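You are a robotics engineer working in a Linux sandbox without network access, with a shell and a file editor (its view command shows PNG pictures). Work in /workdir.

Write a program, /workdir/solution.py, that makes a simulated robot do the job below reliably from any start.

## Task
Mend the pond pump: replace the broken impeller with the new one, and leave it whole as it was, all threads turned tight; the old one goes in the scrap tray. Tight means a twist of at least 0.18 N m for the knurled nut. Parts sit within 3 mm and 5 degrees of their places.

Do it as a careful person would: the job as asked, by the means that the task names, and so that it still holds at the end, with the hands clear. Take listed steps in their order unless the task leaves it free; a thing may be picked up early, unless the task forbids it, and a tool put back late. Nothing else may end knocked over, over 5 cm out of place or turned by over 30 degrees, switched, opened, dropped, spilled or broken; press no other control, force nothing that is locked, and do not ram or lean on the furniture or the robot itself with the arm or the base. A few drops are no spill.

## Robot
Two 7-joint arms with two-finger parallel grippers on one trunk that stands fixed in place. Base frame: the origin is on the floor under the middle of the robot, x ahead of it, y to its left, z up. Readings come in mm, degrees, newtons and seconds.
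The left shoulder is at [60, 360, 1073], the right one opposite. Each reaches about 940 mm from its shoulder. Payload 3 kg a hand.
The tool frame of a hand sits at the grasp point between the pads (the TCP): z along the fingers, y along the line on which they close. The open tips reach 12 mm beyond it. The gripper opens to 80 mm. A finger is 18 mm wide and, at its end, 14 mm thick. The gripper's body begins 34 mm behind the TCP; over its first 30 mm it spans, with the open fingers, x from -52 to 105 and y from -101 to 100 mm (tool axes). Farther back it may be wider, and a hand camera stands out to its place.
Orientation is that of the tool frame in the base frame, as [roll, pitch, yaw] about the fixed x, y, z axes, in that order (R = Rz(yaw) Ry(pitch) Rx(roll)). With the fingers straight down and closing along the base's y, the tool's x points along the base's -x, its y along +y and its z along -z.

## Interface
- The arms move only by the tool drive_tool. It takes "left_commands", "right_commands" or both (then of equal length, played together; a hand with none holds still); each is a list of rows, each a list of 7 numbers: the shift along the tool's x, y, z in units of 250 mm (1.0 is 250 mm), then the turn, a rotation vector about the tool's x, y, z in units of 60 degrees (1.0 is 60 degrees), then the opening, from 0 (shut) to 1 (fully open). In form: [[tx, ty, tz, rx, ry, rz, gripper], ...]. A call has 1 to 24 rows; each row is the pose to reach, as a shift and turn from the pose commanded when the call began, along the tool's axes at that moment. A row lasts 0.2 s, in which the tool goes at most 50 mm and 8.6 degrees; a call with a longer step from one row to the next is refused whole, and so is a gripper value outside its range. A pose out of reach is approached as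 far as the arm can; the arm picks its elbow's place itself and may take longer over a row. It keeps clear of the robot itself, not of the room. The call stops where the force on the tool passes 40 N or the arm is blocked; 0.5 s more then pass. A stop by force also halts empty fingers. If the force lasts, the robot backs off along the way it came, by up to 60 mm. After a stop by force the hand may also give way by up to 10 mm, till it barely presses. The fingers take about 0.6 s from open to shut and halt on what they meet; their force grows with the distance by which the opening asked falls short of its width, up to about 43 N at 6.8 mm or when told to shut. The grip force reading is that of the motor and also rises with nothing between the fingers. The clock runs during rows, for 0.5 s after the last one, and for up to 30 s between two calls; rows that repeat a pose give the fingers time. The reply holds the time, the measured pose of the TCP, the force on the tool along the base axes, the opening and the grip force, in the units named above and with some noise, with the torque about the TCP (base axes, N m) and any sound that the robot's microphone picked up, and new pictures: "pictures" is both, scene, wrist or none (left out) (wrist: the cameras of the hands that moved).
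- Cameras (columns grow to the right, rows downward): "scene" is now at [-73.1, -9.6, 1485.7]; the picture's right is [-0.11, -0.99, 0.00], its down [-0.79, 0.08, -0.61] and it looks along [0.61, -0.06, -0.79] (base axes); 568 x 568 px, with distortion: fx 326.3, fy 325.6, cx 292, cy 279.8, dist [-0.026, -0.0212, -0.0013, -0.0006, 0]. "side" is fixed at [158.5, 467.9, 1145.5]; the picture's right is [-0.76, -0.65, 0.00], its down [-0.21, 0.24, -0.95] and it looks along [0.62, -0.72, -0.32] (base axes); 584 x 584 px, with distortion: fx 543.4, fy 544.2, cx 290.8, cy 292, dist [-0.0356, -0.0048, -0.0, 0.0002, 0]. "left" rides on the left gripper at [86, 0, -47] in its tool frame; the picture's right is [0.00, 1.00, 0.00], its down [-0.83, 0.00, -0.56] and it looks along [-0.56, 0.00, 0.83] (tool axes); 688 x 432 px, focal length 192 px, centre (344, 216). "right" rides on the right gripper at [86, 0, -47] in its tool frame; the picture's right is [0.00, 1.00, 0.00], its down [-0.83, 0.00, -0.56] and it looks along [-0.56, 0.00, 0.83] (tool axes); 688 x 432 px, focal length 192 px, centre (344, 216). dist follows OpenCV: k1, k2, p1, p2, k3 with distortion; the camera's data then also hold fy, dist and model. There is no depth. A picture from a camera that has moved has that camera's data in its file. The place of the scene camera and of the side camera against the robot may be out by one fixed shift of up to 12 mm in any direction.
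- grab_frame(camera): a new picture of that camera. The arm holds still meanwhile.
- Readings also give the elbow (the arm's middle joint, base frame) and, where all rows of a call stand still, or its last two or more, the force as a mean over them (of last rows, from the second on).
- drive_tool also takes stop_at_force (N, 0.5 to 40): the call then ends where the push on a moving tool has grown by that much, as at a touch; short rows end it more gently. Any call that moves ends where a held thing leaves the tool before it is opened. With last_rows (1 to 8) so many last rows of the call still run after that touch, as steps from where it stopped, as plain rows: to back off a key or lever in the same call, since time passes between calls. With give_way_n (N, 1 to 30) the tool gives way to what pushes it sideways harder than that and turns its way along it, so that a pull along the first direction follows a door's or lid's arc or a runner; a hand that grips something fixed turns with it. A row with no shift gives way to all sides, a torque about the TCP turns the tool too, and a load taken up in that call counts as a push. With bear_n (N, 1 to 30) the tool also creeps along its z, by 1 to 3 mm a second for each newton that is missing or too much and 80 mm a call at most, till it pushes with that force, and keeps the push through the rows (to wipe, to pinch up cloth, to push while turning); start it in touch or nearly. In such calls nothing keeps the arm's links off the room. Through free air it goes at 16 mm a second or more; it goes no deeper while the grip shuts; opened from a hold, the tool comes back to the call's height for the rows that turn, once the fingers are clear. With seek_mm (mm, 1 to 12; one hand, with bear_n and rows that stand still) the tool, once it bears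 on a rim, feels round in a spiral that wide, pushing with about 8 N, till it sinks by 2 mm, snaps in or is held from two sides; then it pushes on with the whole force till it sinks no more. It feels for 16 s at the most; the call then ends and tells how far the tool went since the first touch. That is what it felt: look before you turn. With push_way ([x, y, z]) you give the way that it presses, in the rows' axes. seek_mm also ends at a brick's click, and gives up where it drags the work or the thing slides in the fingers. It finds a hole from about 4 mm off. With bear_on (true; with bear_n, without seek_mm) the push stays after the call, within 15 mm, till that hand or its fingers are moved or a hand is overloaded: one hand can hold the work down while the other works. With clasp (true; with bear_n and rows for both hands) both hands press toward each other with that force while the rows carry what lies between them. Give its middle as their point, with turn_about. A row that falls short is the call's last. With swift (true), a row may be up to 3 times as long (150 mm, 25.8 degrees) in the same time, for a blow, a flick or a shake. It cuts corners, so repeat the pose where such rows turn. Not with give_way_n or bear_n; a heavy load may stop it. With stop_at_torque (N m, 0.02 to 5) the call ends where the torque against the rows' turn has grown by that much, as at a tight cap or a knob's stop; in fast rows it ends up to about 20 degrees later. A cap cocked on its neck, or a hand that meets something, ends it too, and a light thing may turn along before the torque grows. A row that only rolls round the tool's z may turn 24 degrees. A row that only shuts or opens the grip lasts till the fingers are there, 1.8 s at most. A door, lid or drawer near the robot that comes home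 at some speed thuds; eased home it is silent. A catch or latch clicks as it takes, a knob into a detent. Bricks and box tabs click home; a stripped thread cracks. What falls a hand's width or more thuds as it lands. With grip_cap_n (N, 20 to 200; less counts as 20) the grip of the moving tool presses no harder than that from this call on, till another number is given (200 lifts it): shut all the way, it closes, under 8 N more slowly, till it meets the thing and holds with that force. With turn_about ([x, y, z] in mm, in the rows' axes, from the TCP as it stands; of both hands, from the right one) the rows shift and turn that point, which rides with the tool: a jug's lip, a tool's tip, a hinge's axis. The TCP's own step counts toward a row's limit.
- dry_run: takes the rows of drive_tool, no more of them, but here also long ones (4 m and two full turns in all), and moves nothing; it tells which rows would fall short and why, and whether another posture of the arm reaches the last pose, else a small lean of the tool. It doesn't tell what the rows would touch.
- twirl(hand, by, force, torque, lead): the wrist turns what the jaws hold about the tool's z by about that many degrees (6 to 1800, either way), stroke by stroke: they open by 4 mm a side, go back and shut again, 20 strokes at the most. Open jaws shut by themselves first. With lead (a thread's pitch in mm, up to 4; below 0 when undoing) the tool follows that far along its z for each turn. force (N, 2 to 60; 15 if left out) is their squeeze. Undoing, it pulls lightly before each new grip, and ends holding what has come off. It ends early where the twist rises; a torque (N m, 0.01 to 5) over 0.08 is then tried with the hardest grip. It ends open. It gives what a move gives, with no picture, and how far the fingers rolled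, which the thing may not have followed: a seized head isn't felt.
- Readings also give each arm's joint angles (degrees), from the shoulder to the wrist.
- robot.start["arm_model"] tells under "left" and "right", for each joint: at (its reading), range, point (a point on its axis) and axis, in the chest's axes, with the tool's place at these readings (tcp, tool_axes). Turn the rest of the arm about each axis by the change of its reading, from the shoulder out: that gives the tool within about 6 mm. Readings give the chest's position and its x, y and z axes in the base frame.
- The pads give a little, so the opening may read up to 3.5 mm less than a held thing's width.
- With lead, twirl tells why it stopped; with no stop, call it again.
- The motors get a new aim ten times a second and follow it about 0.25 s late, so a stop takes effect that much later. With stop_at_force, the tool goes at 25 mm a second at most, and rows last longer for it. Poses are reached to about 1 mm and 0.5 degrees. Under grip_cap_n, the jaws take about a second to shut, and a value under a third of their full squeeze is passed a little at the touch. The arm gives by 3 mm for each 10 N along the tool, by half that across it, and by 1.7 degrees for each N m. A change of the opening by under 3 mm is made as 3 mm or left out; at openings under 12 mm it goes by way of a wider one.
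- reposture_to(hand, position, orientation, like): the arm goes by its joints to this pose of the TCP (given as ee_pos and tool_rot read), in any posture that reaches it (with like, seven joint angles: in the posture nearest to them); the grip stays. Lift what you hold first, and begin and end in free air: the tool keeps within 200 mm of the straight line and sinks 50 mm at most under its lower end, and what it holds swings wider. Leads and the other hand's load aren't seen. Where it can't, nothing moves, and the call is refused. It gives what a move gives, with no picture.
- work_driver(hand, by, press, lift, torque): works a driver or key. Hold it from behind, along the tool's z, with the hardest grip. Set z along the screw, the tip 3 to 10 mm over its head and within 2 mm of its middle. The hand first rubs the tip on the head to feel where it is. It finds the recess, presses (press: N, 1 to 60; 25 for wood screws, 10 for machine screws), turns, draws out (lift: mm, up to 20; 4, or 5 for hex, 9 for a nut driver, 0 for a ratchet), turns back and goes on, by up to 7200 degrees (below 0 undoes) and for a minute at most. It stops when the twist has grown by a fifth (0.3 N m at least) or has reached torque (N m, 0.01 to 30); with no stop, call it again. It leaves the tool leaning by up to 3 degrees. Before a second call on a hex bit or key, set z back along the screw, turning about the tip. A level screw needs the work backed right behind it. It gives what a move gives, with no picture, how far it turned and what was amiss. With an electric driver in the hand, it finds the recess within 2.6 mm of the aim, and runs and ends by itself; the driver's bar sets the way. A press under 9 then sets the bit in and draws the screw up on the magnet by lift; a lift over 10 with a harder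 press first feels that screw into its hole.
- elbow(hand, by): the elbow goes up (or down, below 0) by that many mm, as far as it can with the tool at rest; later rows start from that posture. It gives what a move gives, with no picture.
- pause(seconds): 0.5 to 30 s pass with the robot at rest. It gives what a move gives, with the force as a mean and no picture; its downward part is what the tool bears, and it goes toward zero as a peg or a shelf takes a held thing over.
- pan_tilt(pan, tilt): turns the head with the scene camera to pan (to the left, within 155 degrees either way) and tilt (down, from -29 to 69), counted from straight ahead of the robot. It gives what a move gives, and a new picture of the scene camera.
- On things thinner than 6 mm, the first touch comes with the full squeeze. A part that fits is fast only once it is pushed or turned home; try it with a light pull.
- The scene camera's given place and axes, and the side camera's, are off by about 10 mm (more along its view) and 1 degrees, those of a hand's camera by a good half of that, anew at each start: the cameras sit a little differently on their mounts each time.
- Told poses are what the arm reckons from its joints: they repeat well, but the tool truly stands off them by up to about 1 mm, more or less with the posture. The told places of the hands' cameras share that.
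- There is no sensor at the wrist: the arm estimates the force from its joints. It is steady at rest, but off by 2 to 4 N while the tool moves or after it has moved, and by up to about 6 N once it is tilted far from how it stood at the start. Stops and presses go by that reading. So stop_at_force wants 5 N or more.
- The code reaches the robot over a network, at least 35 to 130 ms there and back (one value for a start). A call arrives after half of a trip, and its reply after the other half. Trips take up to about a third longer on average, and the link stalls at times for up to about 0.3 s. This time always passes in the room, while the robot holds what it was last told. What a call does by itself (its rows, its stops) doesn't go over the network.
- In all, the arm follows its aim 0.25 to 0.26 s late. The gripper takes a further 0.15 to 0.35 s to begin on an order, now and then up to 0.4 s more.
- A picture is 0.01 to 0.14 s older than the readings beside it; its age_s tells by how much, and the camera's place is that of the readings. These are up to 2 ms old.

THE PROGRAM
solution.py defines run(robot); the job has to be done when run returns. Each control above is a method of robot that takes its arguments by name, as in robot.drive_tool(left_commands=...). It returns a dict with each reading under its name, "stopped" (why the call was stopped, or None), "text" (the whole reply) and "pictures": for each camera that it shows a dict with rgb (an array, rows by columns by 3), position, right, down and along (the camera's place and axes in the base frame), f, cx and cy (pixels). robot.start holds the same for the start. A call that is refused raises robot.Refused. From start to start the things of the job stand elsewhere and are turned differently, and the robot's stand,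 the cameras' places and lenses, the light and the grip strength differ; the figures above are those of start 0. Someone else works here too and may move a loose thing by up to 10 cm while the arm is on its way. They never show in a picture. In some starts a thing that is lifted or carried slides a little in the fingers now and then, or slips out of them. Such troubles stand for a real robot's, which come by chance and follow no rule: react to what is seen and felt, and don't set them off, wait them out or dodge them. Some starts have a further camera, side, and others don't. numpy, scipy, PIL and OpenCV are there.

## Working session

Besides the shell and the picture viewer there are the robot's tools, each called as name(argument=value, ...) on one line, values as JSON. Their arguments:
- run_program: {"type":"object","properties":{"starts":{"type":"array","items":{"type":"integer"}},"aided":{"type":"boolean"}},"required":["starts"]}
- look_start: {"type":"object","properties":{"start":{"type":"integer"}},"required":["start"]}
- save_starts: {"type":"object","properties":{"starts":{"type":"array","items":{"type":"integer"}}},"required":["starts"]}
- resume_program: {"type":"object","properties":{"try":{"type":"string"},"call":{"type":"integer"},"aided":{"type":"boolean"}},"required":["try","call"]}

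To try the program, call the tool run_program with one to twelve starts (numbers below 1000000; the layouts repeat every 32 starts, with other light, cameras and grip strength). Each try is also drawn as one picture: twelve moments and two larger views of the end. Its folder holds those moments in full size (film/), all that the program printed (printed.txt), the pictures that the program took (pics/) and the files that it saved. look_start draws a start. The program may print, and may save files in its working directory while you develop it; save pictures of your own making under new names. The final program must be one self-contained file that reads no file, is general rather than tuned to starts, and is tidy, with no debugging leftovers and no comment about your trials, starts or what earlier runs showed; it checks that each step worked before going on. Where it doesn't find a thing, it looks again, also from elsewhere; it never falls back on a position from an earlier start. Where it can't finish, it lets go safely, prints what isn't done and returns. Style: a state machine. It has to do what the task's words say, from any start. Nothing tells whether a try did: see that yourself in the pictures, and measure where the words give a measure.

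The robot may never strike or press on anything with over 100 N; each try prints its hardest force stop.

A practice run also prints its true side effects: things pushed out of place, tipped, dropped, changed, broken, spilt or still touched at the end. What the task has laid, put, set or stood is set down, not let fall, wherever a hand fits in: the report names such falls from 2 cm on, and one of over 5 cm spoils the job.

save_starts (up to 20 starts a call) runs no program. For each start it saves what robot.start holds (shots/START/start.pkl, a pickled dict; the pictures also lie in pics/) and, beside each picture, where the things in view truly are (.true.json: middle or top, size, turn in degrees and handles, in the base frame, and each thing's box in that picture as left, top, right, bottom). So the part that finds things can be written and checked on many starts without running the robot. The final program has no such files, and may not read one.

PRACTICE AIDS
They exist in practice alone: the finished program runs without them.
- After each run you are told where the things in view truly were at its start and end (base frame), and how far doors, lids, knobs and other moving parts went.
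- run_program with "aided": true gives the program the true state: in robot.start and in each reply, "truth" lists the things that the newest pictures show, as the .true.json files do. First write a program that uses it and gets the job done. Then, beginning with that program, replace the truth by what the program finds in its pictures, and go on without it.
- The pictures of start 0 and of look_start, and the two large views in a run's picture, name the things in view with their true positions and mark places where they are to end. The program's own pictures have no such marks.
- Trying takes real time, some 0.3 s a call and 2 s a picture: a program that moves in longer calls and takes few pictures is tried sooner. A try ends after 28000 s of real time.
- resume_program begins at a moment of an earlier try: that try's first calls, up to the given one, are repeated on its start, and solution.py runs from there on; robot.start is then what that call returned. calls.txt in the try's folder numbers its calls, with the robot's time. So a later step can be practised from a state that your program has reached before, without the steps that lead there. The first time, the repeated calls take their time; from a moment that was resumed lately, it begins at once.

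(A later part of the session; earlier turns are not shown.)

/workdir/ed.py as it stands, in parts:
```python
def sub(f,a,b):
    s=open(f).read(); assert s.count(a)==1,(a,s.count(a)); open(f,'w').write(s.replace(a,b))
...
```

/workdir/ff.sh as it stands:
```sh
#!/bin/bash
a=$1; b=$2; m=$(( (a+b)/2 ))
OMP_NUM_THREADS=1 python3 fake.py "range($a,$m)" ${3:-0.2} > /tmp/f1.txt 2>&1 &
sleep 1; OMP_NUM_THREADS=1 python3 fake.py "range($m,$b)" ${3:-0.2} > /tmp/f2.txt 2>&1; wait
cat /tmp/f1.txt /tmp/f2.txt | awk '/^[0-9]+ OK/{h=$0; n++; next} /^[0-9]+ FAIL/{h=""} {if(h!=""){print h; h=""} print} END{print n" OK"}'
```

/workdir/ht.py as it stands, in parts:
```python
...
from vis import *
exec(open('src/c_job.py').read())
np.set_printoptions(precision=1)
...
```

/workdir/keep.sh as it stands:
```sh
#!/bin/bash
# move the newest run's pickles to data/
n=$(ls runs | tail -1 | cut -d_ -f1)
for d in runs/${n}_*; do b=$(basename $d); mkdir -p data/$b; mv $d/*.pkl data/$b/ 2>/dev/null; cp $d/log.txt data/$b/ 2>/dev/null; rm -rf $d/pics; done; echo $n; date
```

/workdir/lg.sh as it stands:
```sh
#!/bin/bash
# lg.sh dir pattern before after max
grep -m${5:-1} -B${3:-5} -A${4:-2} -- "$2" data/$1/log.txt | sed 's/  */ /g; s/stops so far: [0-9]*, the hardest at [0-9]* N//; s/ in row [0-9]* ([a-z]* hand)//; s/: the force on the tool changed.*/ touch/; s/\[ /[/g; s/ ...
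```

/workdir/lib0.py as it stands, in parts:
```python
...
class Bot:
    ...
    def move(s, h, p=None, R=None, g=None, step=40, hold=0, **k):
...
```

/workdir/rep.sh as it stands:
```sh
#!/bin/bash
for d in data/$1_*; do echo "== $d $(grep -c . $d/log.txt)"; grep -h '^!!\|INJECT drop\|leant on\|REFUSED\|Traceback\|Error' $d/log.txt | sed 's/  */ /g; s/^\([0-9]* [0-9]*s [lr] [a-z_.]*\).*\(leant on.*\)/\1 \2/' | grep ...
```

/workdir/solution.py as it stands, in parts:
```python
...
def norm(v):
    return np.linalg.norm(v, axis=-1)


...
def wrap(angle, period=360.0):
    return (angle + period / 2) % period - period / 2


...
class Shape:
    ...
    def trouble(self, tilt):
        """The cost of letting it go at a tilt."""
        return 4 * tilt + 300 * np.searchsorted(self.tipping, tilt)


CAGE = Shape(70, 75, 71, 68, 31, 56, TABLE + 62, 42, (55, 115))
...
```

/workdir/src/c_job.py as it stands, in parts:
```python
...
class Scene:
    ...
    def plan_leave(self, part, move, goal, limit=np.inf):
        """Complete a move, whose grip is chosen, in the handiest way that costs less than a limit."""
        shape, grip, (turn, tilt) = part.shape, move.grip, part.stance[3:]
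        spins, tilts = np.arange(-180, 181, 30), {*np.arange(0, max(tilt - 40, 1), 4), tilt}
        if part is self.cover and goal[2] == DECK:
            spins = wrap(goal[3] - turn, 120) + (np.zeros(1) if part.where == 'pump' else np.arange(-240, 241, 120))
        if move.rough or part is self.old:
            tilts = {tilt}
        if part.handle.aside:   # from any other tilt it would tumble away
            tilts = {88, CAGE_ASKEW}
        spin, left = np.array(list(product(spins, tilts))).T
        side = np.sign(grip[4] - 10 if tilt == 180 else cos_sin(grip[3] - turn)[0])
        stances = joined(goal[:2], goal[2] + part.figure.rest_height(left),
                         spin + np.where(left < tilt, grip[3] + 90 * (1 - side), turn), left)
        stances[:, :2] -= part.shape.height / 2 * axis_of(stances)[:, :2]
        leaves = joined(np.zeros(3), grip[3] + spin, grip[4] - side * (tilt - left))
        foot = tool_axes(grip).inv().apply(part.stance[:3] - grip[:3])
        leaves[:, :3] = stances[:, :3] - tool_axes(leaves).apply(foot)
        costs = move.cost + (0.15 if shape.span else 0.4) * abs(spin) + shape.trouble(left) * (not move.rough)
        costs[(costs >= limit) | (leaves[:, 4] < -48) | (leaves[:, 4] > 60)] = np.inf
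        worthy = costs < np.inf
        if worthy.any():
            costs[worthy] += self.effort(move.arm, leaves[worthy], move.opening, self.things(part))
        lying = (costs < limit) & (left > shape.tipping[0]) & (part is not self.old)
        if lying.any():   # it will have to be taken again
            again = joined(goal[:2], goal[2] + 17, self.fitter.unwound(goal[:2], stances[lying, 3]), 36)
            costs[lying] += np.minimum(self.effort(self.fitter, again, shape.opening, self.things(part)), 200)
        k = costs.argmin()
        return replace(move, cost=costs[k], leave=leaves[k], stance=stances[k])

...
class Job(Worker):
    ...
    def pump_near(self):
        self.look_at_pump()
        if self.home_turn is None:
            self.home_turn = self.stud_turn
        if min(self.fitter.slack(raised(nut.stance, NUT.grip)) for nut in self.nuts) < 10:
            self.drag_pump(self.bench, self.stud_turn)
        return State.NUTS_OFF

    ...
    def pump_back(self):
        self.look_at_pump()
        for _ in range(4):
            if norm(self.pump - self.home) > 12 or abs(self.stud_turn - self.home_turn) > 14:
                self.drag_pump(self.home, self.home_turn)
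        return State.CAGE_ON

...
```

```bash
cd /workdir && python3 - <<'E'
from ed import *
c='src/c_job.py'
sub(c,"if norm(self.pump - self.home) > 12 or abs(self.stud_turn - self.home_turn) > 14:","if norm(self.pump - self.home) > 2.5 or abs(self.stud_turn - self.home_turn) > 4:")
sub(c,"""        spins, tilts = np.arange(-180, 181, 30), {*np.arange(0, max(tilt - 40, 1), 4), tilt}
""","""        as_it_was = wrap(goal[3] - turn) if part is self.cage and goal[2] == CAGE.seat else 0
        spins, tilts = as_it_was + np.arange(-180, 181, 30), {*np.arange(0, max(tilt - 40, 1), 4), tilt}
""")
sub(c,"""        costs = move.cost + (0.15 if shape.span else 0.4) * abs(spin) + shape.trouble(left) * (not move.rough)
""","""        costs = move.cost + (0.15 if shape.span else 0.4) * abs(spin - as_it_was)
        costs += shape.trouble(left) * (not move.rough)
""")
sub(c,"""            self.home_turn = self.stud_turn
""","""            self.home_turn = self.stud_turn
            self.cage.stance[3] += self.home_turn
""")
E
awk 'length>120{print FILENAME": "FNR}' src/[a-c]_*.py; cat src/[a-d]_*.py > solution.py; time ./ff.sh 0 32 0 | tail
```

```text
21 OK 481 calls 68 pics 981s cpu 12
      hand hits board @new_in.install.set_aside.pick.reach_round
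      hand hits board @new_in.install.set_aside.pick.reach_round.creep
      hand hits board @new_in.install.set_aside.pick.shut_on.jaws
32 OK
real	2m10.120s
user	3m48.070s
sys	0m1.802s
```

```bash
cd /workdir && cat src/[a-e]_*.py > solution.py
```

```text
(no output)
```

run_program(starts=[2012,2013,2014,2015,2016,2017,2018,2019,2020,2021,2022,2023], aided=true)

```text
start 2012: the program ran to its end; ended at 1703 s after 601 calls; force stops 0; side effects: none; picture: runs/032_start2012/film.png
truly, at the start (base frame, mm): pump housing middle [760.0, 113.0, 783.0], turned -93.0 degrees; new impeller middle [818.0, 386.0, 774.0], turned 129.0 degrees; pump cover middle [746.0, 120.0, 826.0], turned -93.0 degrees; knurled nut middle [792.0, 143.0, 824.0], turned -93.0 degrees; knurled nut middle [704.0, 149.0, 824.0], turned -93.0 degrees; strainer cage middle [746.0, 120.0, 840.0], turned -93.0 degrees; scrap tray top [752.0, -135.0, 744.0], turned -92.0 degrees; scrap tray middle [752.0, -135.0, 755.0], turned -92.0 degrees
truly, at the end (base frame, mm): pump housing middle [761.0, 114.0, 783.0], turned -93.0 degrees; new impeller middle [747.0, 121.0, 796.0], turned 129.0 degrees; pump cover middle [747.0, 121.0, 826.0], turned -93.0 degrees; knurled nut middle [792.0, 144.0, 824.0], turned -134.0 degrees; knurled nut middle [704.0, 149.0, 824.0], turned -115.0 degrees; strainer cage middle [747.0, 121.0, 840.0], turned -58.0 degrees; broken impeller middle [756.0, -135.0, 765.0], turned -75.0 degrees; scrap tray top [752.0, -135.0, 744.0], turned -92.0 degrees
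Trying to take the cage off: the strainer cage slipped out of the fingers.
Trying to put the broken impeller in the tray: the broken impeller slipped out of the fingers.
Trying to turn the nuts tight: the knurled nut slipped out of the fingers.
Trying to press the cage on: the strainer cage is not where it was.
Trying to press the cage on: the strainer cage is not where it was.
Trying to press the cage on: the fingers missed the strainer cage.
Trying to press the cage on: the hand met something beside the strainer cage.
Trying to press the cage on: the strainer cage is not where it was.
The pump is mended.

start 2013: the program ran to its end; ended at 560 s after 200 calls; force stops 0; side effects: none; picture: runs/032_start2013/film.png
truly, at the start (base frame, mm): pump housing middle [727.0, -15.0, 783.0], turned -132.0 degrees; new impeller middle [676.0, 265.0, 774.0], turned 101.0 degrees; pump cover middle [721.0, 0.0, 826.0], turned -132.0 degrees; knurled nut middle [687.0, -38.0, 824.0], turned -132.0 degrees; knurled nut middle [705.0, 48.0, 824.0], turned -132.0 degrees; strainer cage middle [721.0, 0.0, 840.0], turned -132.0 degrees; scrap tray top [810.0, -249.0, 744.0], turned -88.0 degrees; parts board middle [796.0, 281.0, 753.0], turned -88.0 degrees; scrap tray middle [810.0, -249.0, 755.0], turned -88.0 degrees
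truly, at the end (base frame, mm): pump housing middle [690.0, -35.0, 783.0], turned -134.0 degrees; new impeller middle [676.0, 265.0, 774.0], turned 101.0 degrees; pump cover middle [684.0, -20.0, 826.0], turned -133.0 degrees; knurled nut middle [609.0, -388.0, 748.0], turned 85.0 degrees; knurled nut middle [666.0, -356.0, 748.0], turned 132.0 degrees; knurled nut middle [762.0, -380.0, 748.0], turned 124.0 degrees; strainer cage middle [668.0, -208.0, 777.0], turned -8.0 degrees; scrap tray top [811.0, -249.0, 744.0], turned -88.0 degrees
Trying to take the cage off: the strainer cage slipped out of the fingers.
Trying to undo the nuts: the knurled nut slipped out of the fingers.
Trying to take the cover off: there is no free place for the pump cover.
Trying to take the cover off: there is no free place for the pump cover.
Trying to take the cover off: there is no free place for the pump cover.
Trying to take the cover off: there is no free place for the pump cover.
Trying to take the cover off: there is no free place for the pump cover.
Trying to take the cover off: there is no free place for the pump cover.
Trying to take the cover off: there is no free place for the pump cover.
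Trying to take the cover off: there is no free place for the pump cover.
Not done: take the cover off; put the broken impeller in the tray; seat the new impeller; seat the cover; turn the nuts tight; slide the pump back to its place; press the cage on

start 2014: the program ran to its end; ended at 1121 s after 526 calls; force stops 0; side effects: none; picture: runs/032_start2014/film.png
truly, at the start (base frame, mm): pump housing middle [683.0, 334.0, 783.0], turned -57.0 degrees; new impeller middle [533.0, 507.0, 774.0], turned -102.0 degrees; pump cover middle [667.0, 332.0, 826.0], turned -57.0 degrees; knurled nut middle [690.0, 377.0, 824.0], turned -57.0 degrees; knurled nut middle [616.0, 329.0, 824.0], turned -57.0 degrees; strainer cage middle [667.0, 332.0, 840.0], turned -57.0 degrees; scrap tray top [817.0, 50.0, 744.0], turned -79.0 degrees; scrap tray middle [817.0, 50.0, 755.0], turned -79.0 degrees
truly, at the end (base frame, mm): pump housing middle [682.0, 334.0, 783.0], turned -57.0 degrees; new impeller middle [666.0, 332.0, 796.0], turned -101.0 degrees; pump cover middle [666.0, 332.0, 826.0], turned -57.0 degrees; knurled nut middle [689.0, 377.0, 824.0], turned -147.0 degrees; knurled nut middle [615.0, 330.0, 824.0], turned 113.0 degrees; strainer cage middle [665.0, 332.0, 840.0], turned -57.0 degrees; broken impeller middle [822.0, 46.0, 778.0], turned -42.0 degrees; scrap tray top [817.0, 50.0, 744.0], turned -79.0 degrees
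Trying to put the broken impeller in the tray: the broken impeller slipped out of the fingers.
Trying to seat the new impeller: the new impeller slipped out of the fingers.
Trying to seat the cover: the pump cover slipped out of the fingers.
The pump is mended.

start 2015: the program ran to its end; ended at 1240 s after 540 calls; force stops 0; side effects: none; picture: runs/032_start2015/film.png
truly, at the start (base frame, mm): pump housing middle [720.0, -103.0, 783.0], turned -78.0 degrees; new impeller middle [706.0, 135.0, 774.0], turned 127.0 degrees; pump cover middle [704.0, -100.0, 826.0], turned -78.0 degrees; knurled nut middle [742.0, -66.0, 824.0], turned -78.0 degrees; knurled nut middle [656.0, -83.0, 824.0], turned -78.0 degrees; strainer cage middle [704.0, -99.0, 840.0], turned -78.0 degrees; scrap tray top [730.0, -410.0, 744.0], turned -104.0 degrees; scrap tray middle [730.0, -410.0, 755.0], turned -104.0 degrees
truly, at the end (base frame, mm): pump housing middle [719.0, -104.0, 783.0], turned -78.0 degrees; new impeller middle [703.0, -101.0, 796.0], turned 126.0 degrees; pump cover middle [703.0, -100.0, 826.0], turned -78.0 degrees; knurled nut middle [741.0, -66.0, 824.0], turned -156.0 degrees; knurled nut middle [654.0, -84.0, 824.0], turned -113.0 degrees; strainer cage middle [703.0, -100.0, 840.0], turned -37.0 degrees; broken impeller middle [733.0, -414.0, 778.0], turned -78.0 degrees; scrap tray top [730.0, -410.0, 744.0], turned -104.0 degrees
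Trying to undo the nuts: the knurled nut slipped out of the fingers.
Trying to take the cover off: the pump cover slipped out of the fingers.
Trying to seat the new impeller: the new impeller slipped out of the fingers.
Trying to press the cage on: the strainer cage is not where it was.
The pump is mended.

start 2016: the program ran to its end; ended at 1112 s after 516 calls; force stops 0; side effects: none; picture: runs/032_start2016/film.png
truly, at the start (base frame, mm): pump housing middle [685.0, -97.0, 783.0], turned -123.0 degrees; new impeller middle [670.0, 197.0, 774.0], turned -33.0 degrees; pump cover middle [676.0, -84.0, 826.0], turned -123.0 degrees; knurled nut middle [648.0, -126.0, 824.0], turned -123.0 degrees; knurled nut middle [653.0, -38.0, 824.0], turned -123.0 degrees; strainer cage middle [676.0, -83.0, 840.0], turned -123.0 degrees; scrap tray top [746.0, -339.0, 744.0], turned -97.0 degrees; scrap tray middle [746.0, -339.0, 755.0], turned -97.0 degrees
truly, at the end (base frame, mm): pump housing middle [684.0, -98.0, 783.0], turned -123.0 degrees; new impeller middle [676.0, -85.0, 796.0], turned -33.0 degrees; pump cover middle [676.0, -84.0, 826.0], turned -123.0 degrees; knurled nut middle [653.0, -39.0, 824.0], turned 40.0 degrees; strainer cage middle [676.0, -84.0, 840.0], turned -123.0 degrees; broken impeller middle [748.0, -341.0, 778.0], turned -123.0 degrees; scrap tray top [746.0, -339.0, 744.0], turned -97.0 degrees
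Trying to turn the nuts tight: the knurled nut slipped out of the fingers.
Trying to turn the nuts tight: the knurled nut slipped out of the fingers.
The pump is mended.

start 2017: the program ran to its end; ended at 1309 s after 552 calls; force stops 0; side effects: none; picture: runs/032_start2017/film.png
truly, at the start (base frame, mm): pump housing middle [662.0, 134.0, 783.0], turned -85.0 degrees; new impeller middle [717.0, 352.0, 774.0], turned -152.0 degrees; pump cover middle [647.0, 140.0, 826.0], turned -85.0 degrees; knurled nut middle [601.0, 162.0, 824.0], turned -85.0 degrees; strainer cage middle [647.0, 140.0, 840.0], turned -85.0 degrees; scrap tray top [798.0, -65.0, 744.0], turned -87.0 degrees; scrap tray middle [798.0, -65.0, 755.0], turned -87.0 degrees; parts board middle [767.0, 464.0, 753.0], turned -87.0 degrees
truly, at the end (base frame, mm): pump housing middle [661.0, 135.0, 783.0], turned -86.0 degrees; new impeller middle [646.0, 141.0, 796.0], turned -153.0 degrees; pump cover middle [646.0, 140.0, 826.0], turned -86.0 degrees; knurled nut middle [650.0, 90.0, 824.0], turned -175.0 degrees; knurled nut middle [688.0, 169.0, 824.0], turned 123.0 degrees; knurled nut middle [600.0, 163.0, 824.0], turned 167.0 degrees; strainer cage middle [646.0, 140.0, 840.0], turned -51.0 degrees; broken impeller middle [802.0, -68.0, 778.0], turned -85.0 degrees; scrap tray top [798.0, -65.0, 744.0], turned -87.0 degrees
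Trying to seat the new impeller: the new impeller slipped out of the fingers.
Trying to turn the nuts tight: the knurled nut slipped out of the fingers.
Trying to turn the nuts tight: the knurled nut is not where it was.
Trying to press the cage on: the strainer cage slipped out of the fingers.
The pump is mended.

start 2018: the program ran to its end; ended at 1391 s after 612 calls; force stops 0; side effects: none; picture: runs/032_start2018/film.png
truly, at the start (base frame, mm): pump housing middle [818.0, 125.0, 783.0], turned -138.0 degrees; new impeller middle [657.0, 280.0, 774.0], turned -136.0 degrees; pump cover middle [814.0, 141.0, 826.0], turned -138.0 degrees; knurled nut middle [776.0, 107.0, 824.0], turned -138.0 degrees; knurled nut middle [803.0, 191.0, 824.0], turned -138.0 degrees; strainer cage middle [814.0, 141.0, 840.0], turned -138.0 degrees; scrap tray top [822.0, -138.0, 744.0], turned -86.0 degrees; scrap tray middle [822.0, -138.0, 755.0], turned -86.0 degrees; parts board middle [713.0, 302.0, 753.0], turned -95.0 degrees
truly, at the end (base frame, mm): pump housing middle [819.0, 127.0, 783.0], turned -136.0 degrees; new impeller middle [814.0, 143.0, 796.0], turned -135.0 degrees; pump cover middle [815.0, 142.0, 826.0], turned -136.0 degrees; knurled nut middle [777.0, 107.0, 824.0], turned 70.0 degrees; knurled nut middle [863.0, 128.0, 824.0], turned 147.0 degrees; knurled nut middle [802.0, 192.0, 824.0], turned 110.0 degrees; strainer cage middle [814.0, 142.0, 840.0], turned -154.0 degrees; broken impeller middle [826.0, -140.0, 778.0], turned -139.0 degrees; scrap tray top [822.0, -138.0, 744.0], turned -86.0 degrees
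Trying to take the cover off: the pump cover slipped out of the fingers.
Trying to turn the nuts tight: the knurled nut slipped out of the fingers.
Trying to turn the nuts tight: the hand met something beside the knurled nut.
Trying to turn the nuts tight: the hand met something beside the knurled nut.
Trying to turn the nuts tight: the fingers missed the knurled nut.
Trying to press the cage on: the strainer cage slipped out of the fingers.
The pump is mended.

start 2019: the program ran to its end; ended at 1467 s after 606 calls; force stops 0; side effects: none; picture: runs/032_start2019/film.png
truly, at the start (base frame, mm): pump housing middle [772.0, -50.0, 783.0], turned -60.0 degrees; new impeller middle [845.0, 108.0, 774.0], turned -157.0 degrees; pump cover middle [756.0, -52.0, 826.0], turned -60.0 degrees; knurled nut middle [781.0, -8.0, 824.0], turned -60.0 degrees; knurled nut middle [705.0, -52.0, 824.0], turned -60.0 degrees; strainer cage middle [756.0, -52.0, 840.0], turned -60.0 degrees; scrap tray top [807.0, -290.0, 744.0], turned -100.0 degrees; parts board middle [900.0, 232.0, 753.0], turned -100.0 degrees; scrap tray middle [807.0, -290.0, 755.0], turned -100.0 degrees
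truly, at the end (base frame, mm): pump housing middle [772.0, -51.0, 783.0], turned -60.0 degrees; new impeller middle [756.0, -52.0, 796.0], turned -166.0 degrees; pump cover middle [756.0, -52.0, 826.0], turned -60.0 degrees; knurled nut middle [781.0, -8.0, 824.0], turned -156.0 degrees; knurled nut middle [705.0, -53.0, 824.0], turned 152.0 degrees; strainer cage middle [756.0, -52.0, 840.0], turned 7.0 degrees; broken impeller middle [810.0, -290.0, 778.0], turned -58.0 degrees; scrap tray top [807.0, -290.0, 744.0], turned -100.0 degrees
Trying to undo the nuts: the knurled nut slipped out of the fingers.
Trying to put the broken impeller in the tray: the broken impeller slipped out of the fingers.
Trying to seat the new impeller: the new impeller slipped out of the fingers.
Trying to turn the nuts tight: the knurled nut slipped out of the fingers.
Trying to press the cage on: the strainer cage slipped out of the fingers.
Trying to press the cage on: the strainer cage slipped out of the fingers.
The pump is mended.

start 2020: the program ran to its end; ended at 1211 s after 557 calls; force stops 0; side effects: none; picture: runs/032_start2020/film.png
truly, at the start (base frame, mm): pump housing middle [777.0, 193.0, 783.0], turned -104.0 degrees; new impeller middle [659.0, 481.0, 774.0], turned 48.0 degrees; pump cover middle [764.0, 204.0, 826.0], turned -104.0 degrees; knurled nut middle [752.0, 154.0, 824.0], turned -104.0 degrees; knurled nut middle [728.0, 239.0, 824.0], turned -104.0 degrees; strainer cage middle [764.0, 204.0, 840.0], turned -104.0 degrees; scrap tray top [852.0, -64.0, 744.0], turned -83.0 degrees; scrap tray middle [852.0, -64.0, 755.0], turned -83.0 degrees
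truly, at the end (base frame, mm): pump housing middle [776.0, 194.0, 783.0], turned -104.0 degrees; new impeller middle [764.0, 204.0, 796.0], turned 43.0 degrees; pump cover middle [765.0, 204.0, 826.0], turned -104.0 degrees; knurled nut middle [751.0, 155.0, 824.0], turned 76.0 degrees; knurled nut middle [727.0, 240.0, 824.0], turned -154.0 degrees; strainer cage middle [764.0, 204.0, 840.0], turned -104.0 degrees; broken impeller middle [857.0, -71.0, 769.0], turned -64.0 degrees; scrap tray top [852.0, -64.0, 744.0], turned -83.0 degrees
Trying to undo the nuts: the knurled nut slipped out of the fingers.
Trying to put the broken impeller in the tray: the broken impeller slipped out of the fingers.
Trying to seat the new impeller: the new impeller slipped out of the fingers.
Trying to seat the new impeller: the new impeller slipped out of the fingers.
The pump is mended.

start 2021: the program ran to its end; ended at 1132 s after 522 calls; force stops 0; side effects: none; picture: runs/032_start2021/film.png
truly, at the start (base frame, mm): pump housing middle [709.0, 351.0, 783.0], turned -139.0 degrees; new impeller middle [709.0, 635.0, 774.0], turned 97.0 degrees; pump cover middle [704.0, 366.0, 826.0], turned -139.0 degrees; knurled nut middle [666.0, 333.0, 824.0], turned -139.0 degrees; knurled nut middle [695.0, 417.0, 824.0], turned -139.0 degrees; strainer cage middle [704.0, 366.0, 840.0], turned -139.0 degrees; scrap tray top [804.0, 73.0, 744.0], turned -76.0 degrees; parts board middle [734.0, 572.0, 753.0], turned -92.0 degrees
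truly, at the end (base frame, mm): pump housing middle [707.0, 351.0, 783.0], turned -139.0 degrees; new impeller middle [703.0, 366.0, 796.0], turned 92.0 degrees; pump cover middle [702.0, 367.0, 826.0], turned -139.0 degrees; knurled nut middle [664.0, 333.0, 824.0], turned -157.0 degrees; knurled nut middle [693.0, 417.0, 824.0], turned 121.0 degrees; strainer cage middle [703.0, 367.0, 840.0], turned -139.0 degrees; broken impeller middle [811.0, 83.0, 765.0], turned -108.0 degrees; scrap tray top [804.0, 73.0, 744.0], turned -76.0 degrees
Trying to take the cover off: the pump cover slipped out of the fingers.
Trying to put the broken impeller in the tray: the broken impeller slipped out of the fingers.
Trying to put the broken impeller in the tray: the broken impeller slipped out of the fingers.
Trying to put the broken impeller in the tray: the broken impeller is not where it was.
Trying to seat the new impeller: the new impeller slipped out of the fingers.
The pump is mended.

start 2022: the program ran to its end; ended at 730 s after 250 calls; force stops 0; side effects: pond worn was dropped, not set down; picture: runs/032_start2022/film.png
truly, at the start (base frame, mm): pump housing middle [756.0, -44.0, 783.0], turned -92.0 degrees; new impeller middle [580.0, 115.0, 774.0], turned -51.0 degrees; pump cover middle [742.0, -36.0, 826.0], turned -92.0 degrees; knurled nut middle [698.0, -9.0, 824.0], turned -92.0 degrees; strainer cage middle [742.0, -36.0, 840.0], turned -92.0 degrees; scrap tray top [725.0, -369.0, 744.0], turned -100.0 degrees; scrap tray middle [725.0, -369.0, 755.0], turned -100.0 degrees
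truly, at the end (base frame, mm): pump housing middle [717.0, -61.0, 783.0], turned -92.0 degrees; new impeller middle [580.0, 115.0, 774.0], turned -51.0 degrees; pump cover middle [619.0, -228.0, 756.0], turned -92.0 degrees; knurled nut middle [658.0, 115.0, 748.0], turned 83.0 degrees; knurled nut middle [771.0, -233.0, 748.0], turned 179.0 degrees; knurled nut middle [770.0, -260.0, 748.0], turned -152.0 degrees; strainer cage middle [578.0, -492.0, 777.0], turned -92.0 degrees; broken impeller middle [928.0, -135.0, 761.0], turned -147.0 degrees; scrap tray top [725.0, -369.0, 744.0], turned -100.0 degrees
Trying to undo the nuts: the knurled nut slipped out of the fingers.
Trying to put the broken impeller in the tray: the broken impeller slipped out of the fingers.
Trying to put the broken impeller in the tray: the broken impeller is out of reach.
Trying to put the broken impeller in the tray: the broken impeller is out of reach.
Trying to put the broken impeller in the tray: the broken impeller is out of reach.
Trying to put the broken impeller in the tray: the broken impeller is out of reach.
Trying to put the broken impeller in the tray: the broken impeller is out of reach.
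Trying to put the broken impeller in the tray: the broken impeller is out of reach.
Trying to put the broken impeller in the tray: the broken impeller is out of reach.
Not done: put the broken impeller in the tray; seat the new impeller; seat the cover; turn the nuts tight; slide the pump back to its place; press the cage on

start 2023: the program ran to its end; ended at 1415 s after 596 calls; force stops 0; side effects: none; picture: runs/032_start2023/film.png
truly, at the start (base frame, mm): pump housing middle [774.0, -35.0, 783.0], turned -65.0 degrees; new impeller middle [759.0, 314.0, 774.0], turned 90.0 degrees; pump cover middle [757.0, -34.0, 826.0], turned -65.0 degrees; knurled nut middle [787.0, 7.0, 824.0], turned -65.0 degrees; knurled nut middle [707.0, -30.0, 824.0], turned -65.0 degrees; strainer cage middle [757.0, -34.0, 840.0], turned -65.0 degrees; scrap tray top [798.0, -246.0, 744.0], turned -94.0 degrees; scrap tray middle [798.0, -246.0, 755.0], turned -94.0 degrees; parts board middle [832.0, 283.0, 753.0], turned -94.0 degrees
truly, at the end (base frame, mm): pump housing middle [772.0, -36.0, 783.0], turned -66.0 degrees; new impeller middle [756.0, -36.0, 796.0], turned 86.0 degrees; pump cover middle [756.0, -35.0, 826.0], turned -65.0 degrees; knurled nut middle [777.0, -82.0, 824.0], turned 86.0 degrees; knurled nut middle [786.0, 6.0, 824.0], turned -179.0 degrees; knurled nut middle [705.0, -30.0, 824.0], turned 67.0 degrees; strainer cage middle [756.0, -35.0, 840.0], turned -11.0 degrees; broken impeller middle [803.0, -247.0, 765.0], turned -8.0 degrees; scrap tray top [800.0, -247.0, 744.0], turned -94.0 degrees
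Trying to put the broken impeller in the tray: the broken impeller slipped out of the fingers.
Trying to turn the nuts tight: the knurled nut slipped out of the fingers.
Trying to press the cage on: the strainer cage slipped out of the fingers.
The pump is mended.
```

```bash
cd /workdir && ./keep.sh; ./rep.sh 032 "slipped out\|INJECT\|mended\|Not done" | grep -v "^==" | sort | uniq -c | sort -rn | head -20; W=210 ./lg.sh 032_start2012 "===== cage_on" 0 150 | grep -v " pic \|look_round\|= find\|free_hand\|plan_move"
```

```text
032
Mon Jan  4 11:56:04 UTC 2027
      2   1 !! Trying to press the cage on: the strainer cage is not where it was.
      1   8 !! Trying to take the cover off: there is no free place for the pump cover.
      1   7 !! Trying to put the broken impeller in the tray: the broken impeller is out of reach.
      1   2 !! Trying to turn the nuts tight: the hand met something beside the knurled nut.
      1   2 !! Trying to press the cage on: the strainer cage is not where it was.
      1   1 !! Trying to turn the nuts tight: the knurled nut is not where it was.
      1   1 !! Trying to turn the nuts tight: the fingers missed the knurled nut.
      1   1 !! Trying to put the broken impeller in the tray: the broken impeller is not where it was.
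      1   1 !! Trying to press the cage on: the hand met something beside the strainer cage.
      1   1 !! Trying to press the cage on: the fingers missed the strainer cage.
===== cage_on after call 487
488 1123s l cage_on.install.set_aside.pick.reach_round.look.travel [688.5 338.1 842.4 -32.9 43.8] F [1.8 -1.5 1.2] T -0.05 g 29.6 cpu 24.3
 = sight strainer cage table [698 410.8 814 26.8 180.]
489 1127s l cage_on.install.set_aside.pick.reach_round [680.7 343.1 833 -32.9 43.8] F [1.1 -1.4 0.9] T -0.08 g 29.6 cpu 2.6
490 1129s l cage_on.install.set_aside.pick.reach_round.creep [661.9 355.3 809.8 -32.9 43.8] F [1.2 -1.9 0.1] T -0.17 g 29.6
491 1130s l cage_on.install.set_aside.pick.shut_on.jaws [661.8 354.9 809.9 -33.2 43.9] F [1.4 -0.8 0.6] T 0.01 g 3.5
492 1133s l cage_on.install.set_aside.put.bring_over.travel [657.5 446.8 827.5 -33.4 -48.1] F [-0.8 -0.4 -1.7] T 0.05 g 3.5
493 1136s l cage_on.install.set_aside.put.feel_down.rise [657.6 446.2 809.9 -34 -48.] F [-1.3 -0.2 -1.3] T 0.19 g 3.5 stopped touch
494 1138s l cage_on.install.set_aside.put.let_go.jaws [657.6 446.3 809.8 -33.6 -48.3] F [-1.1 -1.1 -1.7] T 0.2 g 30.4
495 1139s l cage_on.install.set_aside.put.let_go [638.3 460.4 831 -33.5 -48.3] F [0.6 -0.3 -3.] T 0.01 g 30.4
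 = hunt green 0.40[732.3 480.3 829.2 145 150.2] 0.35[710.5 486.3 789.9 115 34.8] 0.35[733.8 483.5 835 149.6 149.9]
 = examine strainer cage False lost [690.6 504.5 808.7 -33.2 88.]
 = hunt green 0.45[744.3 472.1 781 324.6 17.] 0.44[776.2 467.9 757.9 338.8 16.7] 0.42[744.4 471.9 781 324.5 17.2]
 = hunt green 0.75[683.7 493.6 811.4 326.5 89.6] 0.67[685 495 809.3 326.5 90.1] 0.55[686.2 494.6 809.8 326 91.4]
 = examine strainer cage True table [683.7 493.6 811.4 -33.5 89.6]
 = locate strainer cage table [683.7 493.6 811.4 -33.5 89.6]
504 1250s l cage_on.install.set_aside.pick.reach_round.look.travel [760.3 442.7 907 -33.5 31.9] F [0.6 -0.1 -0.4] T -0.05 g 56.2 cpu 29.3
505 1253s l cage_on.install.set_aside.pick.reach_round.look.travel.creep [760.4 442.8 850.2 -33.6 31.9] F [1.1 0.6 0.8] T -0.01 g 56.2
506 1254s l cage_on.install.set_aside.pick.reach_round.look.travel [760.4 442.8 850.1 -33.6 31.9] F [1.2 0.7 0.7] T 0.0 g 56.2
!! Trying to press the cage on: the strainer cage is not where it was.
 = hunt green 0.34[759.1 450.1 758.2 333.6 18.] 0.33[745 467 758.1 92.4 17.4] 0.32[745.6 433.2 759.1 319.5 23.8]
 = hunt green 0.64[682.8 493.6 809.3 326.4 89.8] 0.64[682.8 493.6 809.3 326.4 89.7] 0.60[682.9 493.7 809.4 326.4 89.7]
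 = examine strainer cage True table [682.8 493.6 808.7 -33.6 89.8]
 = locate strainer cage table [682.8 493.6 808.7 -33.6 89.8]
===== cage_on after call 513
514 1321s l cage_on.install.set_aside.pick.reach_round.look.travel [759.2 442.8 903.7 -33.4 31.9] F [1.1 -1.2 0.2] T -0.14 g 56.2 cpu 20.2
515 1324s l cage_on.install.set_aside.pick.reach_round.look.travel.creep [758.9 442.6 847.4 -33.5 32.] F [1.5 0.2 0.7] T -0.02 g 56.2
516 1325s l cage_on.install.set_aside.pick.reach_round.look.travel [759 442.5 847.5 -33.5 32.] F [1.5 0.2 0.7] T -0.03 g 56.2
!! Trying to press the cage on: the strainer cage is not where it was.
 = hunt green 0.40[685.8 535.3 811 331.4 88.7] 0.39[746.2 470.5 756.7 202 9.1] 0.35[687.4 537.6 814 331.5 88.6]
 = hunt green 0.82[725.7 465.7 809.1 146.6 90.9] 0.81[726.2 465 808.8 146.2 90.1] 0.77[726.2 464.9 808.8 146.2 90.1]
 = examine strainer cage True table [725.7 465.7 809.5 146.6 90.9]
 = locate strainer cage table [725.7 465.7 809.5 146.6 90.9]
===== cage_on after call 523
524 1402s l cage_on.install.set_aside.pick.reach_round.look.travel [642.7 520.4 904.6 -33.5 -43.8] F [-2.5 -0.5 -0.6] T 0.13 g 56.2 cpu 30.0
525 1405s l cage_on.install.set_aside.pick.reach_round.look.travel.creep [642.5 520.4 840.2 -33.5 -43.7] F [-1.3 -1.3 -0.5] T 0.2 g 56.2
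526 1406s l cage_on.install.set_aside.pick.reach_round.look.travel [642.4 520.5 840.6 -33.5 -43.7] F [-1.5 -1.5 -0.7] T 0.19 g 56.2
 = sight strainer cage table [726.4 463.6 809.5 146.1 90.9]
527 1407s l cage_on.install.set_aside.pick.reach_round [651 513.4 831.7 -34 -43.7] F [-1.4 0.6 -0.2] T 0.07 g 56.2
528 1409s l cage_on.install.set_aside.pick.reach_round.creep [669.4 501 808.2 -34 -43.7] F [-1 0.4 -0.9] T 0.16 g 56.2
529 1410s l cage_on.install.set_aside.pick.shut_on.jaws [669.3 501.3 808.2 -33.9 -43.7] F [-1.2 0.6 -1.1] T 0.16 g 0.0
!! Trying to press the cage on: the fingers missed the strainer cage.
 = hunt green 0.65[726.5 465.2 808.5 146.3 89.5] 0.65[726.4 465.2 808.5 146.3 89.4] 0.62[726.5 465.2 808.5 146.3 89.4]
 = hunt green 0.59[727.7 463.5 810.7 145.4 93.4] 0.55[686.2 492 808.8 325.3 86.4] 0.51[686.1 491.6 807.1 324.5 84.6]
 = examine strainer cage True table [727.7 463.5 811.6 145.4 93.4]
 = locate strainer cage table [727.7 463.5 811.6 145.4 93.4]
===== cage_on after call 536
537 1487s l cage_on.install.set_aside.pick.reach_round.look.travel [659.1 511 905.1 -34.4 -19.8] F [-0.4 -0.7 -0.3] T 0.14 g 56.2 cpu 38.8
538 1490s l cage_on.install.set_aside.pick.reach_round.look.travel.creep [659 511.1 849.9 -34.4 -19.7] F [-0.3 0 -0.4] T 0.07 g 56.2
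539 1491s l cage_on.install.set_aside.pick.reach_round.look.travel [659 511.3 850.1 -34.4 -19.7] F [-0.2 0.1 -0.4] T 0.08 g 56.2
 = sight strainer cage table [724.1 466 811.6 148.8 93.4]
540 1493s l cage_on.install.set_aside.pick.reach_round.look.travel [657.7 506.4 904.9 -31.3 -11.9] F [-0.5 -1.4 -0.4] T -0.01 g 56.2
541 1496s l cage_on.install.set_aside.pick.reach_round.look.travel.creep [657.3 506.3 851 -31.3 -11.9] F [-1.2 0 -0.1] T 0.02 g 56.2
542 1496s l cage_on.install.set_aside.pick.reach_round.look.travel [657.4 506.2 851.4 -31.3 -11.9] F [-1 0.1 -0.2] T 0.02 g 56.2
 = sight strainer cage table [725.1 465.4 811.6 143.6 93.4]
543 1498s l cage_on.install.set_aside.pick.reach_round.look.travel [657.8 514.9 905.8 -36.3 -19.6] F [-0.5 -0.9 -1.4] T 0.05 g 56.2
544 1502s l cage_on.install.set_aside.pick.reach_round.look.travel.creep [658.1 514.8 850 -36.3 -19.6] F [-1.8 -1.1 0.9] T 0.15 g 56.2
545 1502s l cage_on.install.set_aside.pick.reach_round.look.travel [658 514.7 850 -36.3 -19.6] F [-1.9 -1.2 0.6] T 0.15 g 56.2
 = sight strainer cage table [724.4 466.2 811.6 147.7 93.4]
```

View /workdir/runs/032_start2013/film.png

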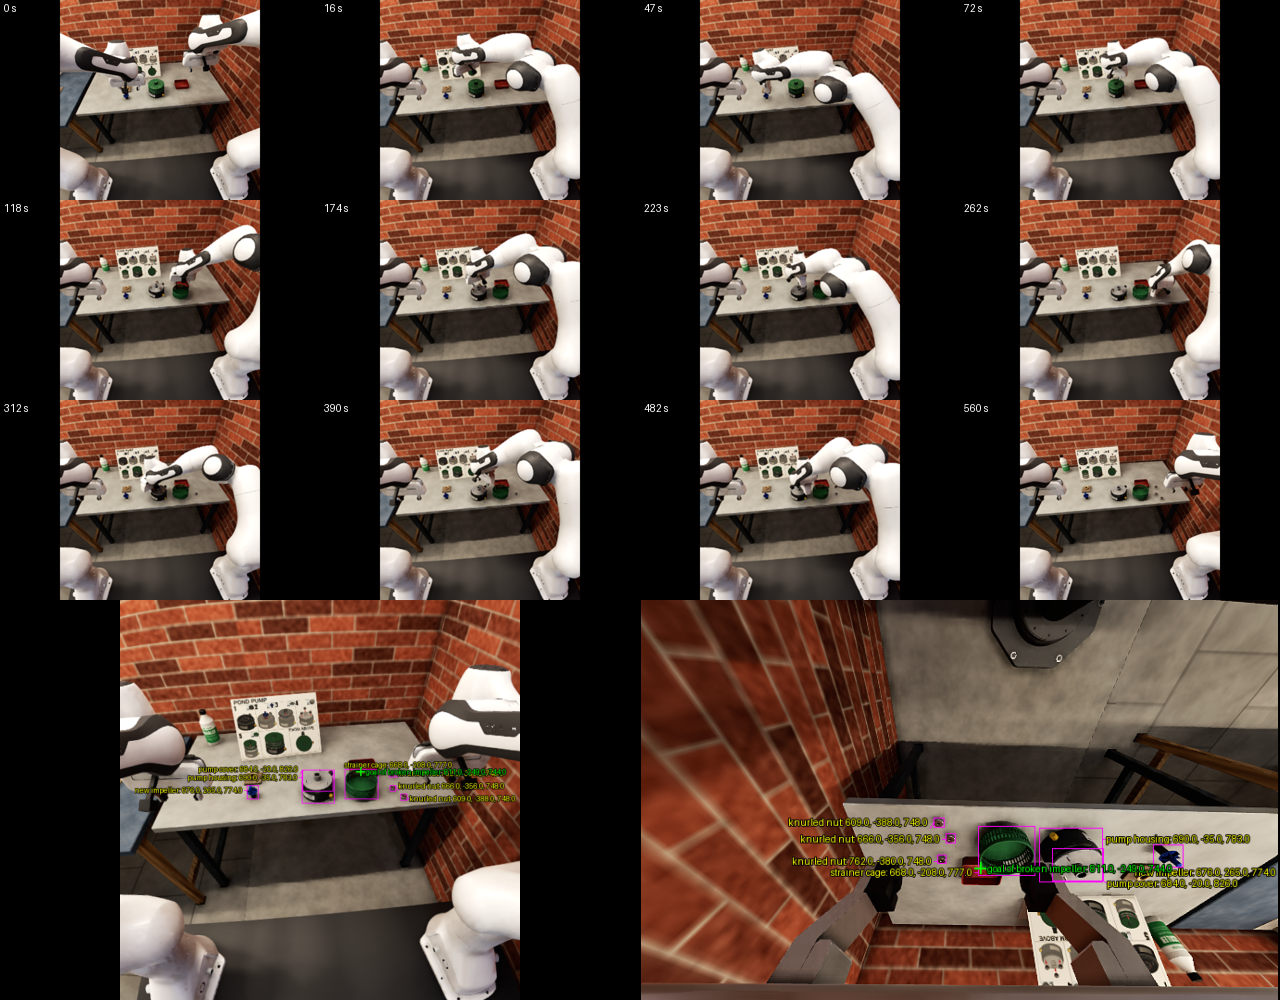

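```bash
cd /workdir && grep "free_spot\|plan_places" data/032_start2013/log.txt | sed 's/  */ /g'; W=210 ./lg.sh 032_start2022 "broken impeller slipped" 6 40 | grep -v "look_round\|= find\|free_hand"; cat ht.py | head -30; cat vis.py | head -40
```

```text
 = free_spot pump cover [ 658. -196. 740. 0. 0.]
 = free_spot new impeller [626. 132. 740. 0. 0.]
 = free_spot knurled nut [ 690. -308. 740. 0. 0.]
 = free_spot knurled nut [ 730. -364. 740. 0. 0.]
 = free_spot knurled nut [ 626. -308. 740. 0. 0.]
 = free_spot strainer cage [ 698. -484. 740. 0. 0.]
 = plan_places bench [687.5 -18.7] tray [ 808. -250.]
 = free_spot strainer cage [ 698. -484. 740. 0. 0.]
 = free_spot knurled nut [ 666. -356. 740. 0. 0.]
 = free_spot knurled nut [ 730. -364. 740. 0. 0.]
 = free_spot knurled nut [ 610. -388. 740. 0. 0.]
191 459s r old_out.pick.shut_on.jaws [701.9 -52.5 826.3 -2.3 0.1] F [0.2 1.4 1.7] T 0.15 g 13.3
192 460s r old_out.pick.lift.rise [701.6 -52.7 846 -2.3 0.1] F [0.2 0 -1.2] T 0.01 g 13.3
193 462s r old_out.pick.lift.rise [701.8 -52.9 874.2 -2.3 0.1] F [0.9 1.8 -0.8] T 0.04 g 13.3
194 463s r old_out.put.bring_over.travel [707.6 -126 905.4 -2.2 0.1] F [0.6 1.2 0.7] T -0.04 g 13.3
195 464s r old_out.put.bring_over.travel [709.1 -150.3 905.8 -2.2 0.] F [-0.3 2.7 1.] T 0.0 g 23.1
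INJECT drop broken impeller [709.1 -150.3 905.8 -2.2 0.]
!! Trying to put the broken impeller in the tray: the broken impeller slipped out of the fingers.
 pic 33 knurled nut [771, -233, 748] y179 t0; knurled nut [770, -260, 748] y-152 t0; broken impeller [928, -135, 761] y-147 t71
 pic 34 
 = hunt brown 0.44[777.3 -71.8 805.2 37.3 127.2] 0.41[776.4 -73.2 806.7 39 128.3] 0.40[780.6 -67.5 800 32.9 125.3]
 pic 35 
 pic 36 
 pic 37 
 = hunt brown 0.30[735.2 -65.9 774.2 3.4 78.2] 0.28[740.4 -63.2 766.4 0.9 69.9] 0.27[740.4 -62.7 766.7 0.5 69.8]
 = examine broken impeller False lost [709.1 -150.3 740 0 0.]
 pic 38 
 pic 39 
 pic 40 
 = hunt brown 0.27[710.7 -48.7 849.9 27.4 125.7] 0.27[725.7 -93.5 858.7 89.7 127.6] 0.26[792.5 -48.7 797.6 288.2 133.2]
 = examine broken impeller False lost [709.1 -150.3 740 0 0.]
 pic 41 
 pic 42 
 = hunt brown 0.41[916.2 -78.1 803 336.4 119.6] 0.40[912.4 -105.4 811 1.7 123.6] 0.35[785.3 118.5 809 101.9 129.8]
 pic 43 
import sys
from vis import *
exec(open('src/c_job.py').read())
np.set_printoptions(precision=1)
class R: start=pickle.load(open('shots/0/start.pkl','rb'))
def setup(d,g):
    P=[load(f'{d}/v{n:03d}.pkl') for n in g]; st=P[0]['state']; j=Job(R)
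    for q,v in zip(j.parts,st['parts']): vars(q).update(v)
    vars(j).update(st['job']); j.table=TableMap.__new__(TableMap); vars(j.table).update(pickle.load(open(d+'/table.pkl','rb')))
    V=[View(p,p['mount']) for p in P]
    for v in V: j.table.add(v)
    j.use=lambda a:None; j.arm=j.arms[P[0]['cam']=='right']; j.look_round=lambda *a:V
    return j,P,V
def MANUAL(d,g):
    if 'start127' in d and 47<g[0]<104: return [dict(name='knurled nut',centre=[772.5,-261,751],tilt=47)]
    if 'start127' in d and g[0]==105: return [dict(name='knurled nut',centre=[610,-275,751],tilt=47)]
    return []
def case(d,g,tint):
    j,P,V=setup(d,g); part=[q for q in j.parts if q.where=='lost' and q.figure.tint==tint][0]
    xy=np.array(P[0]['read'][P[0]['cam']+'_ee_pos'][:2]); close=len(g)==3
    T=[t for p in P for t in p['truth'] or MANUAL(d,g) if t['name']==part.name and all(norm(np.array(t['centre'][:2])-q.xy)>8 for q in j.parts if q.where!='lost' and q.name==part.name)]
    T=[t for t in T if norm(np.array(t['centre'][:2])-xy)<(150 if close else 180)]
    T=min(T,key=lambda t:norm(np.array(t['centre'][:2])-xy),default=None)
    if T and close and norm(np.array(T['centre'][:2])-xy)>45: xy=np.array(T['centre'][:2])+5
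    t0=time.time(); F=j.scan(part,xy,800,60 if close else 180,()); t0=time.time()-t0
    mid=lambda s:s[:3]+part.shape.height/2*axis_of(s)
    tl=lambda s:np.degrees(np.arccos(axis_of(s)[2]))
    txt=f"{d[5:]} {g[0]}x{len(g)} {tint[:5]} {t0:.0f}s "
    if not F: return txt+('NONE BAD' if T else 'none')
    c,s=F[0]; txt+=f"{c:.2f} {mid(s)} t{tl(s):.0f}"
from dev import *
import time,os
exec(open('src/a_motion.py').read()); exec(open('src/b_vision.py').read())
def draw(p,v,items,sc=3,half=None):
    im=cv2.resize((255*(p['rgb']/255.)**0.7).astype(np.uint8),None,fx=sc,fy=sc,interpolation=cv2.INTER_CUBIC); A=[]
    for f,s in items:
        px,n,seen=f.outline(v,s); A.append(px)
        for q in px[seen]: cv2.circle(im,tuple(np.round((q+.5)*sc-.5).astype(int).tolist()),1,(255,255,0),-1)
    if half==0: return im
    A=np.concatenate(A); c=(A.max(0)+A.min(0))/2*sc; h=int((half or np.ptp(A,axis=0).max()/2+10)*sc)
    return cv2.resize(cv2.getRectSubPix(im,(2*h,2*h),tuple(c.tolist())),(300,300),interpolation=cv2.INTER_AREA)
```

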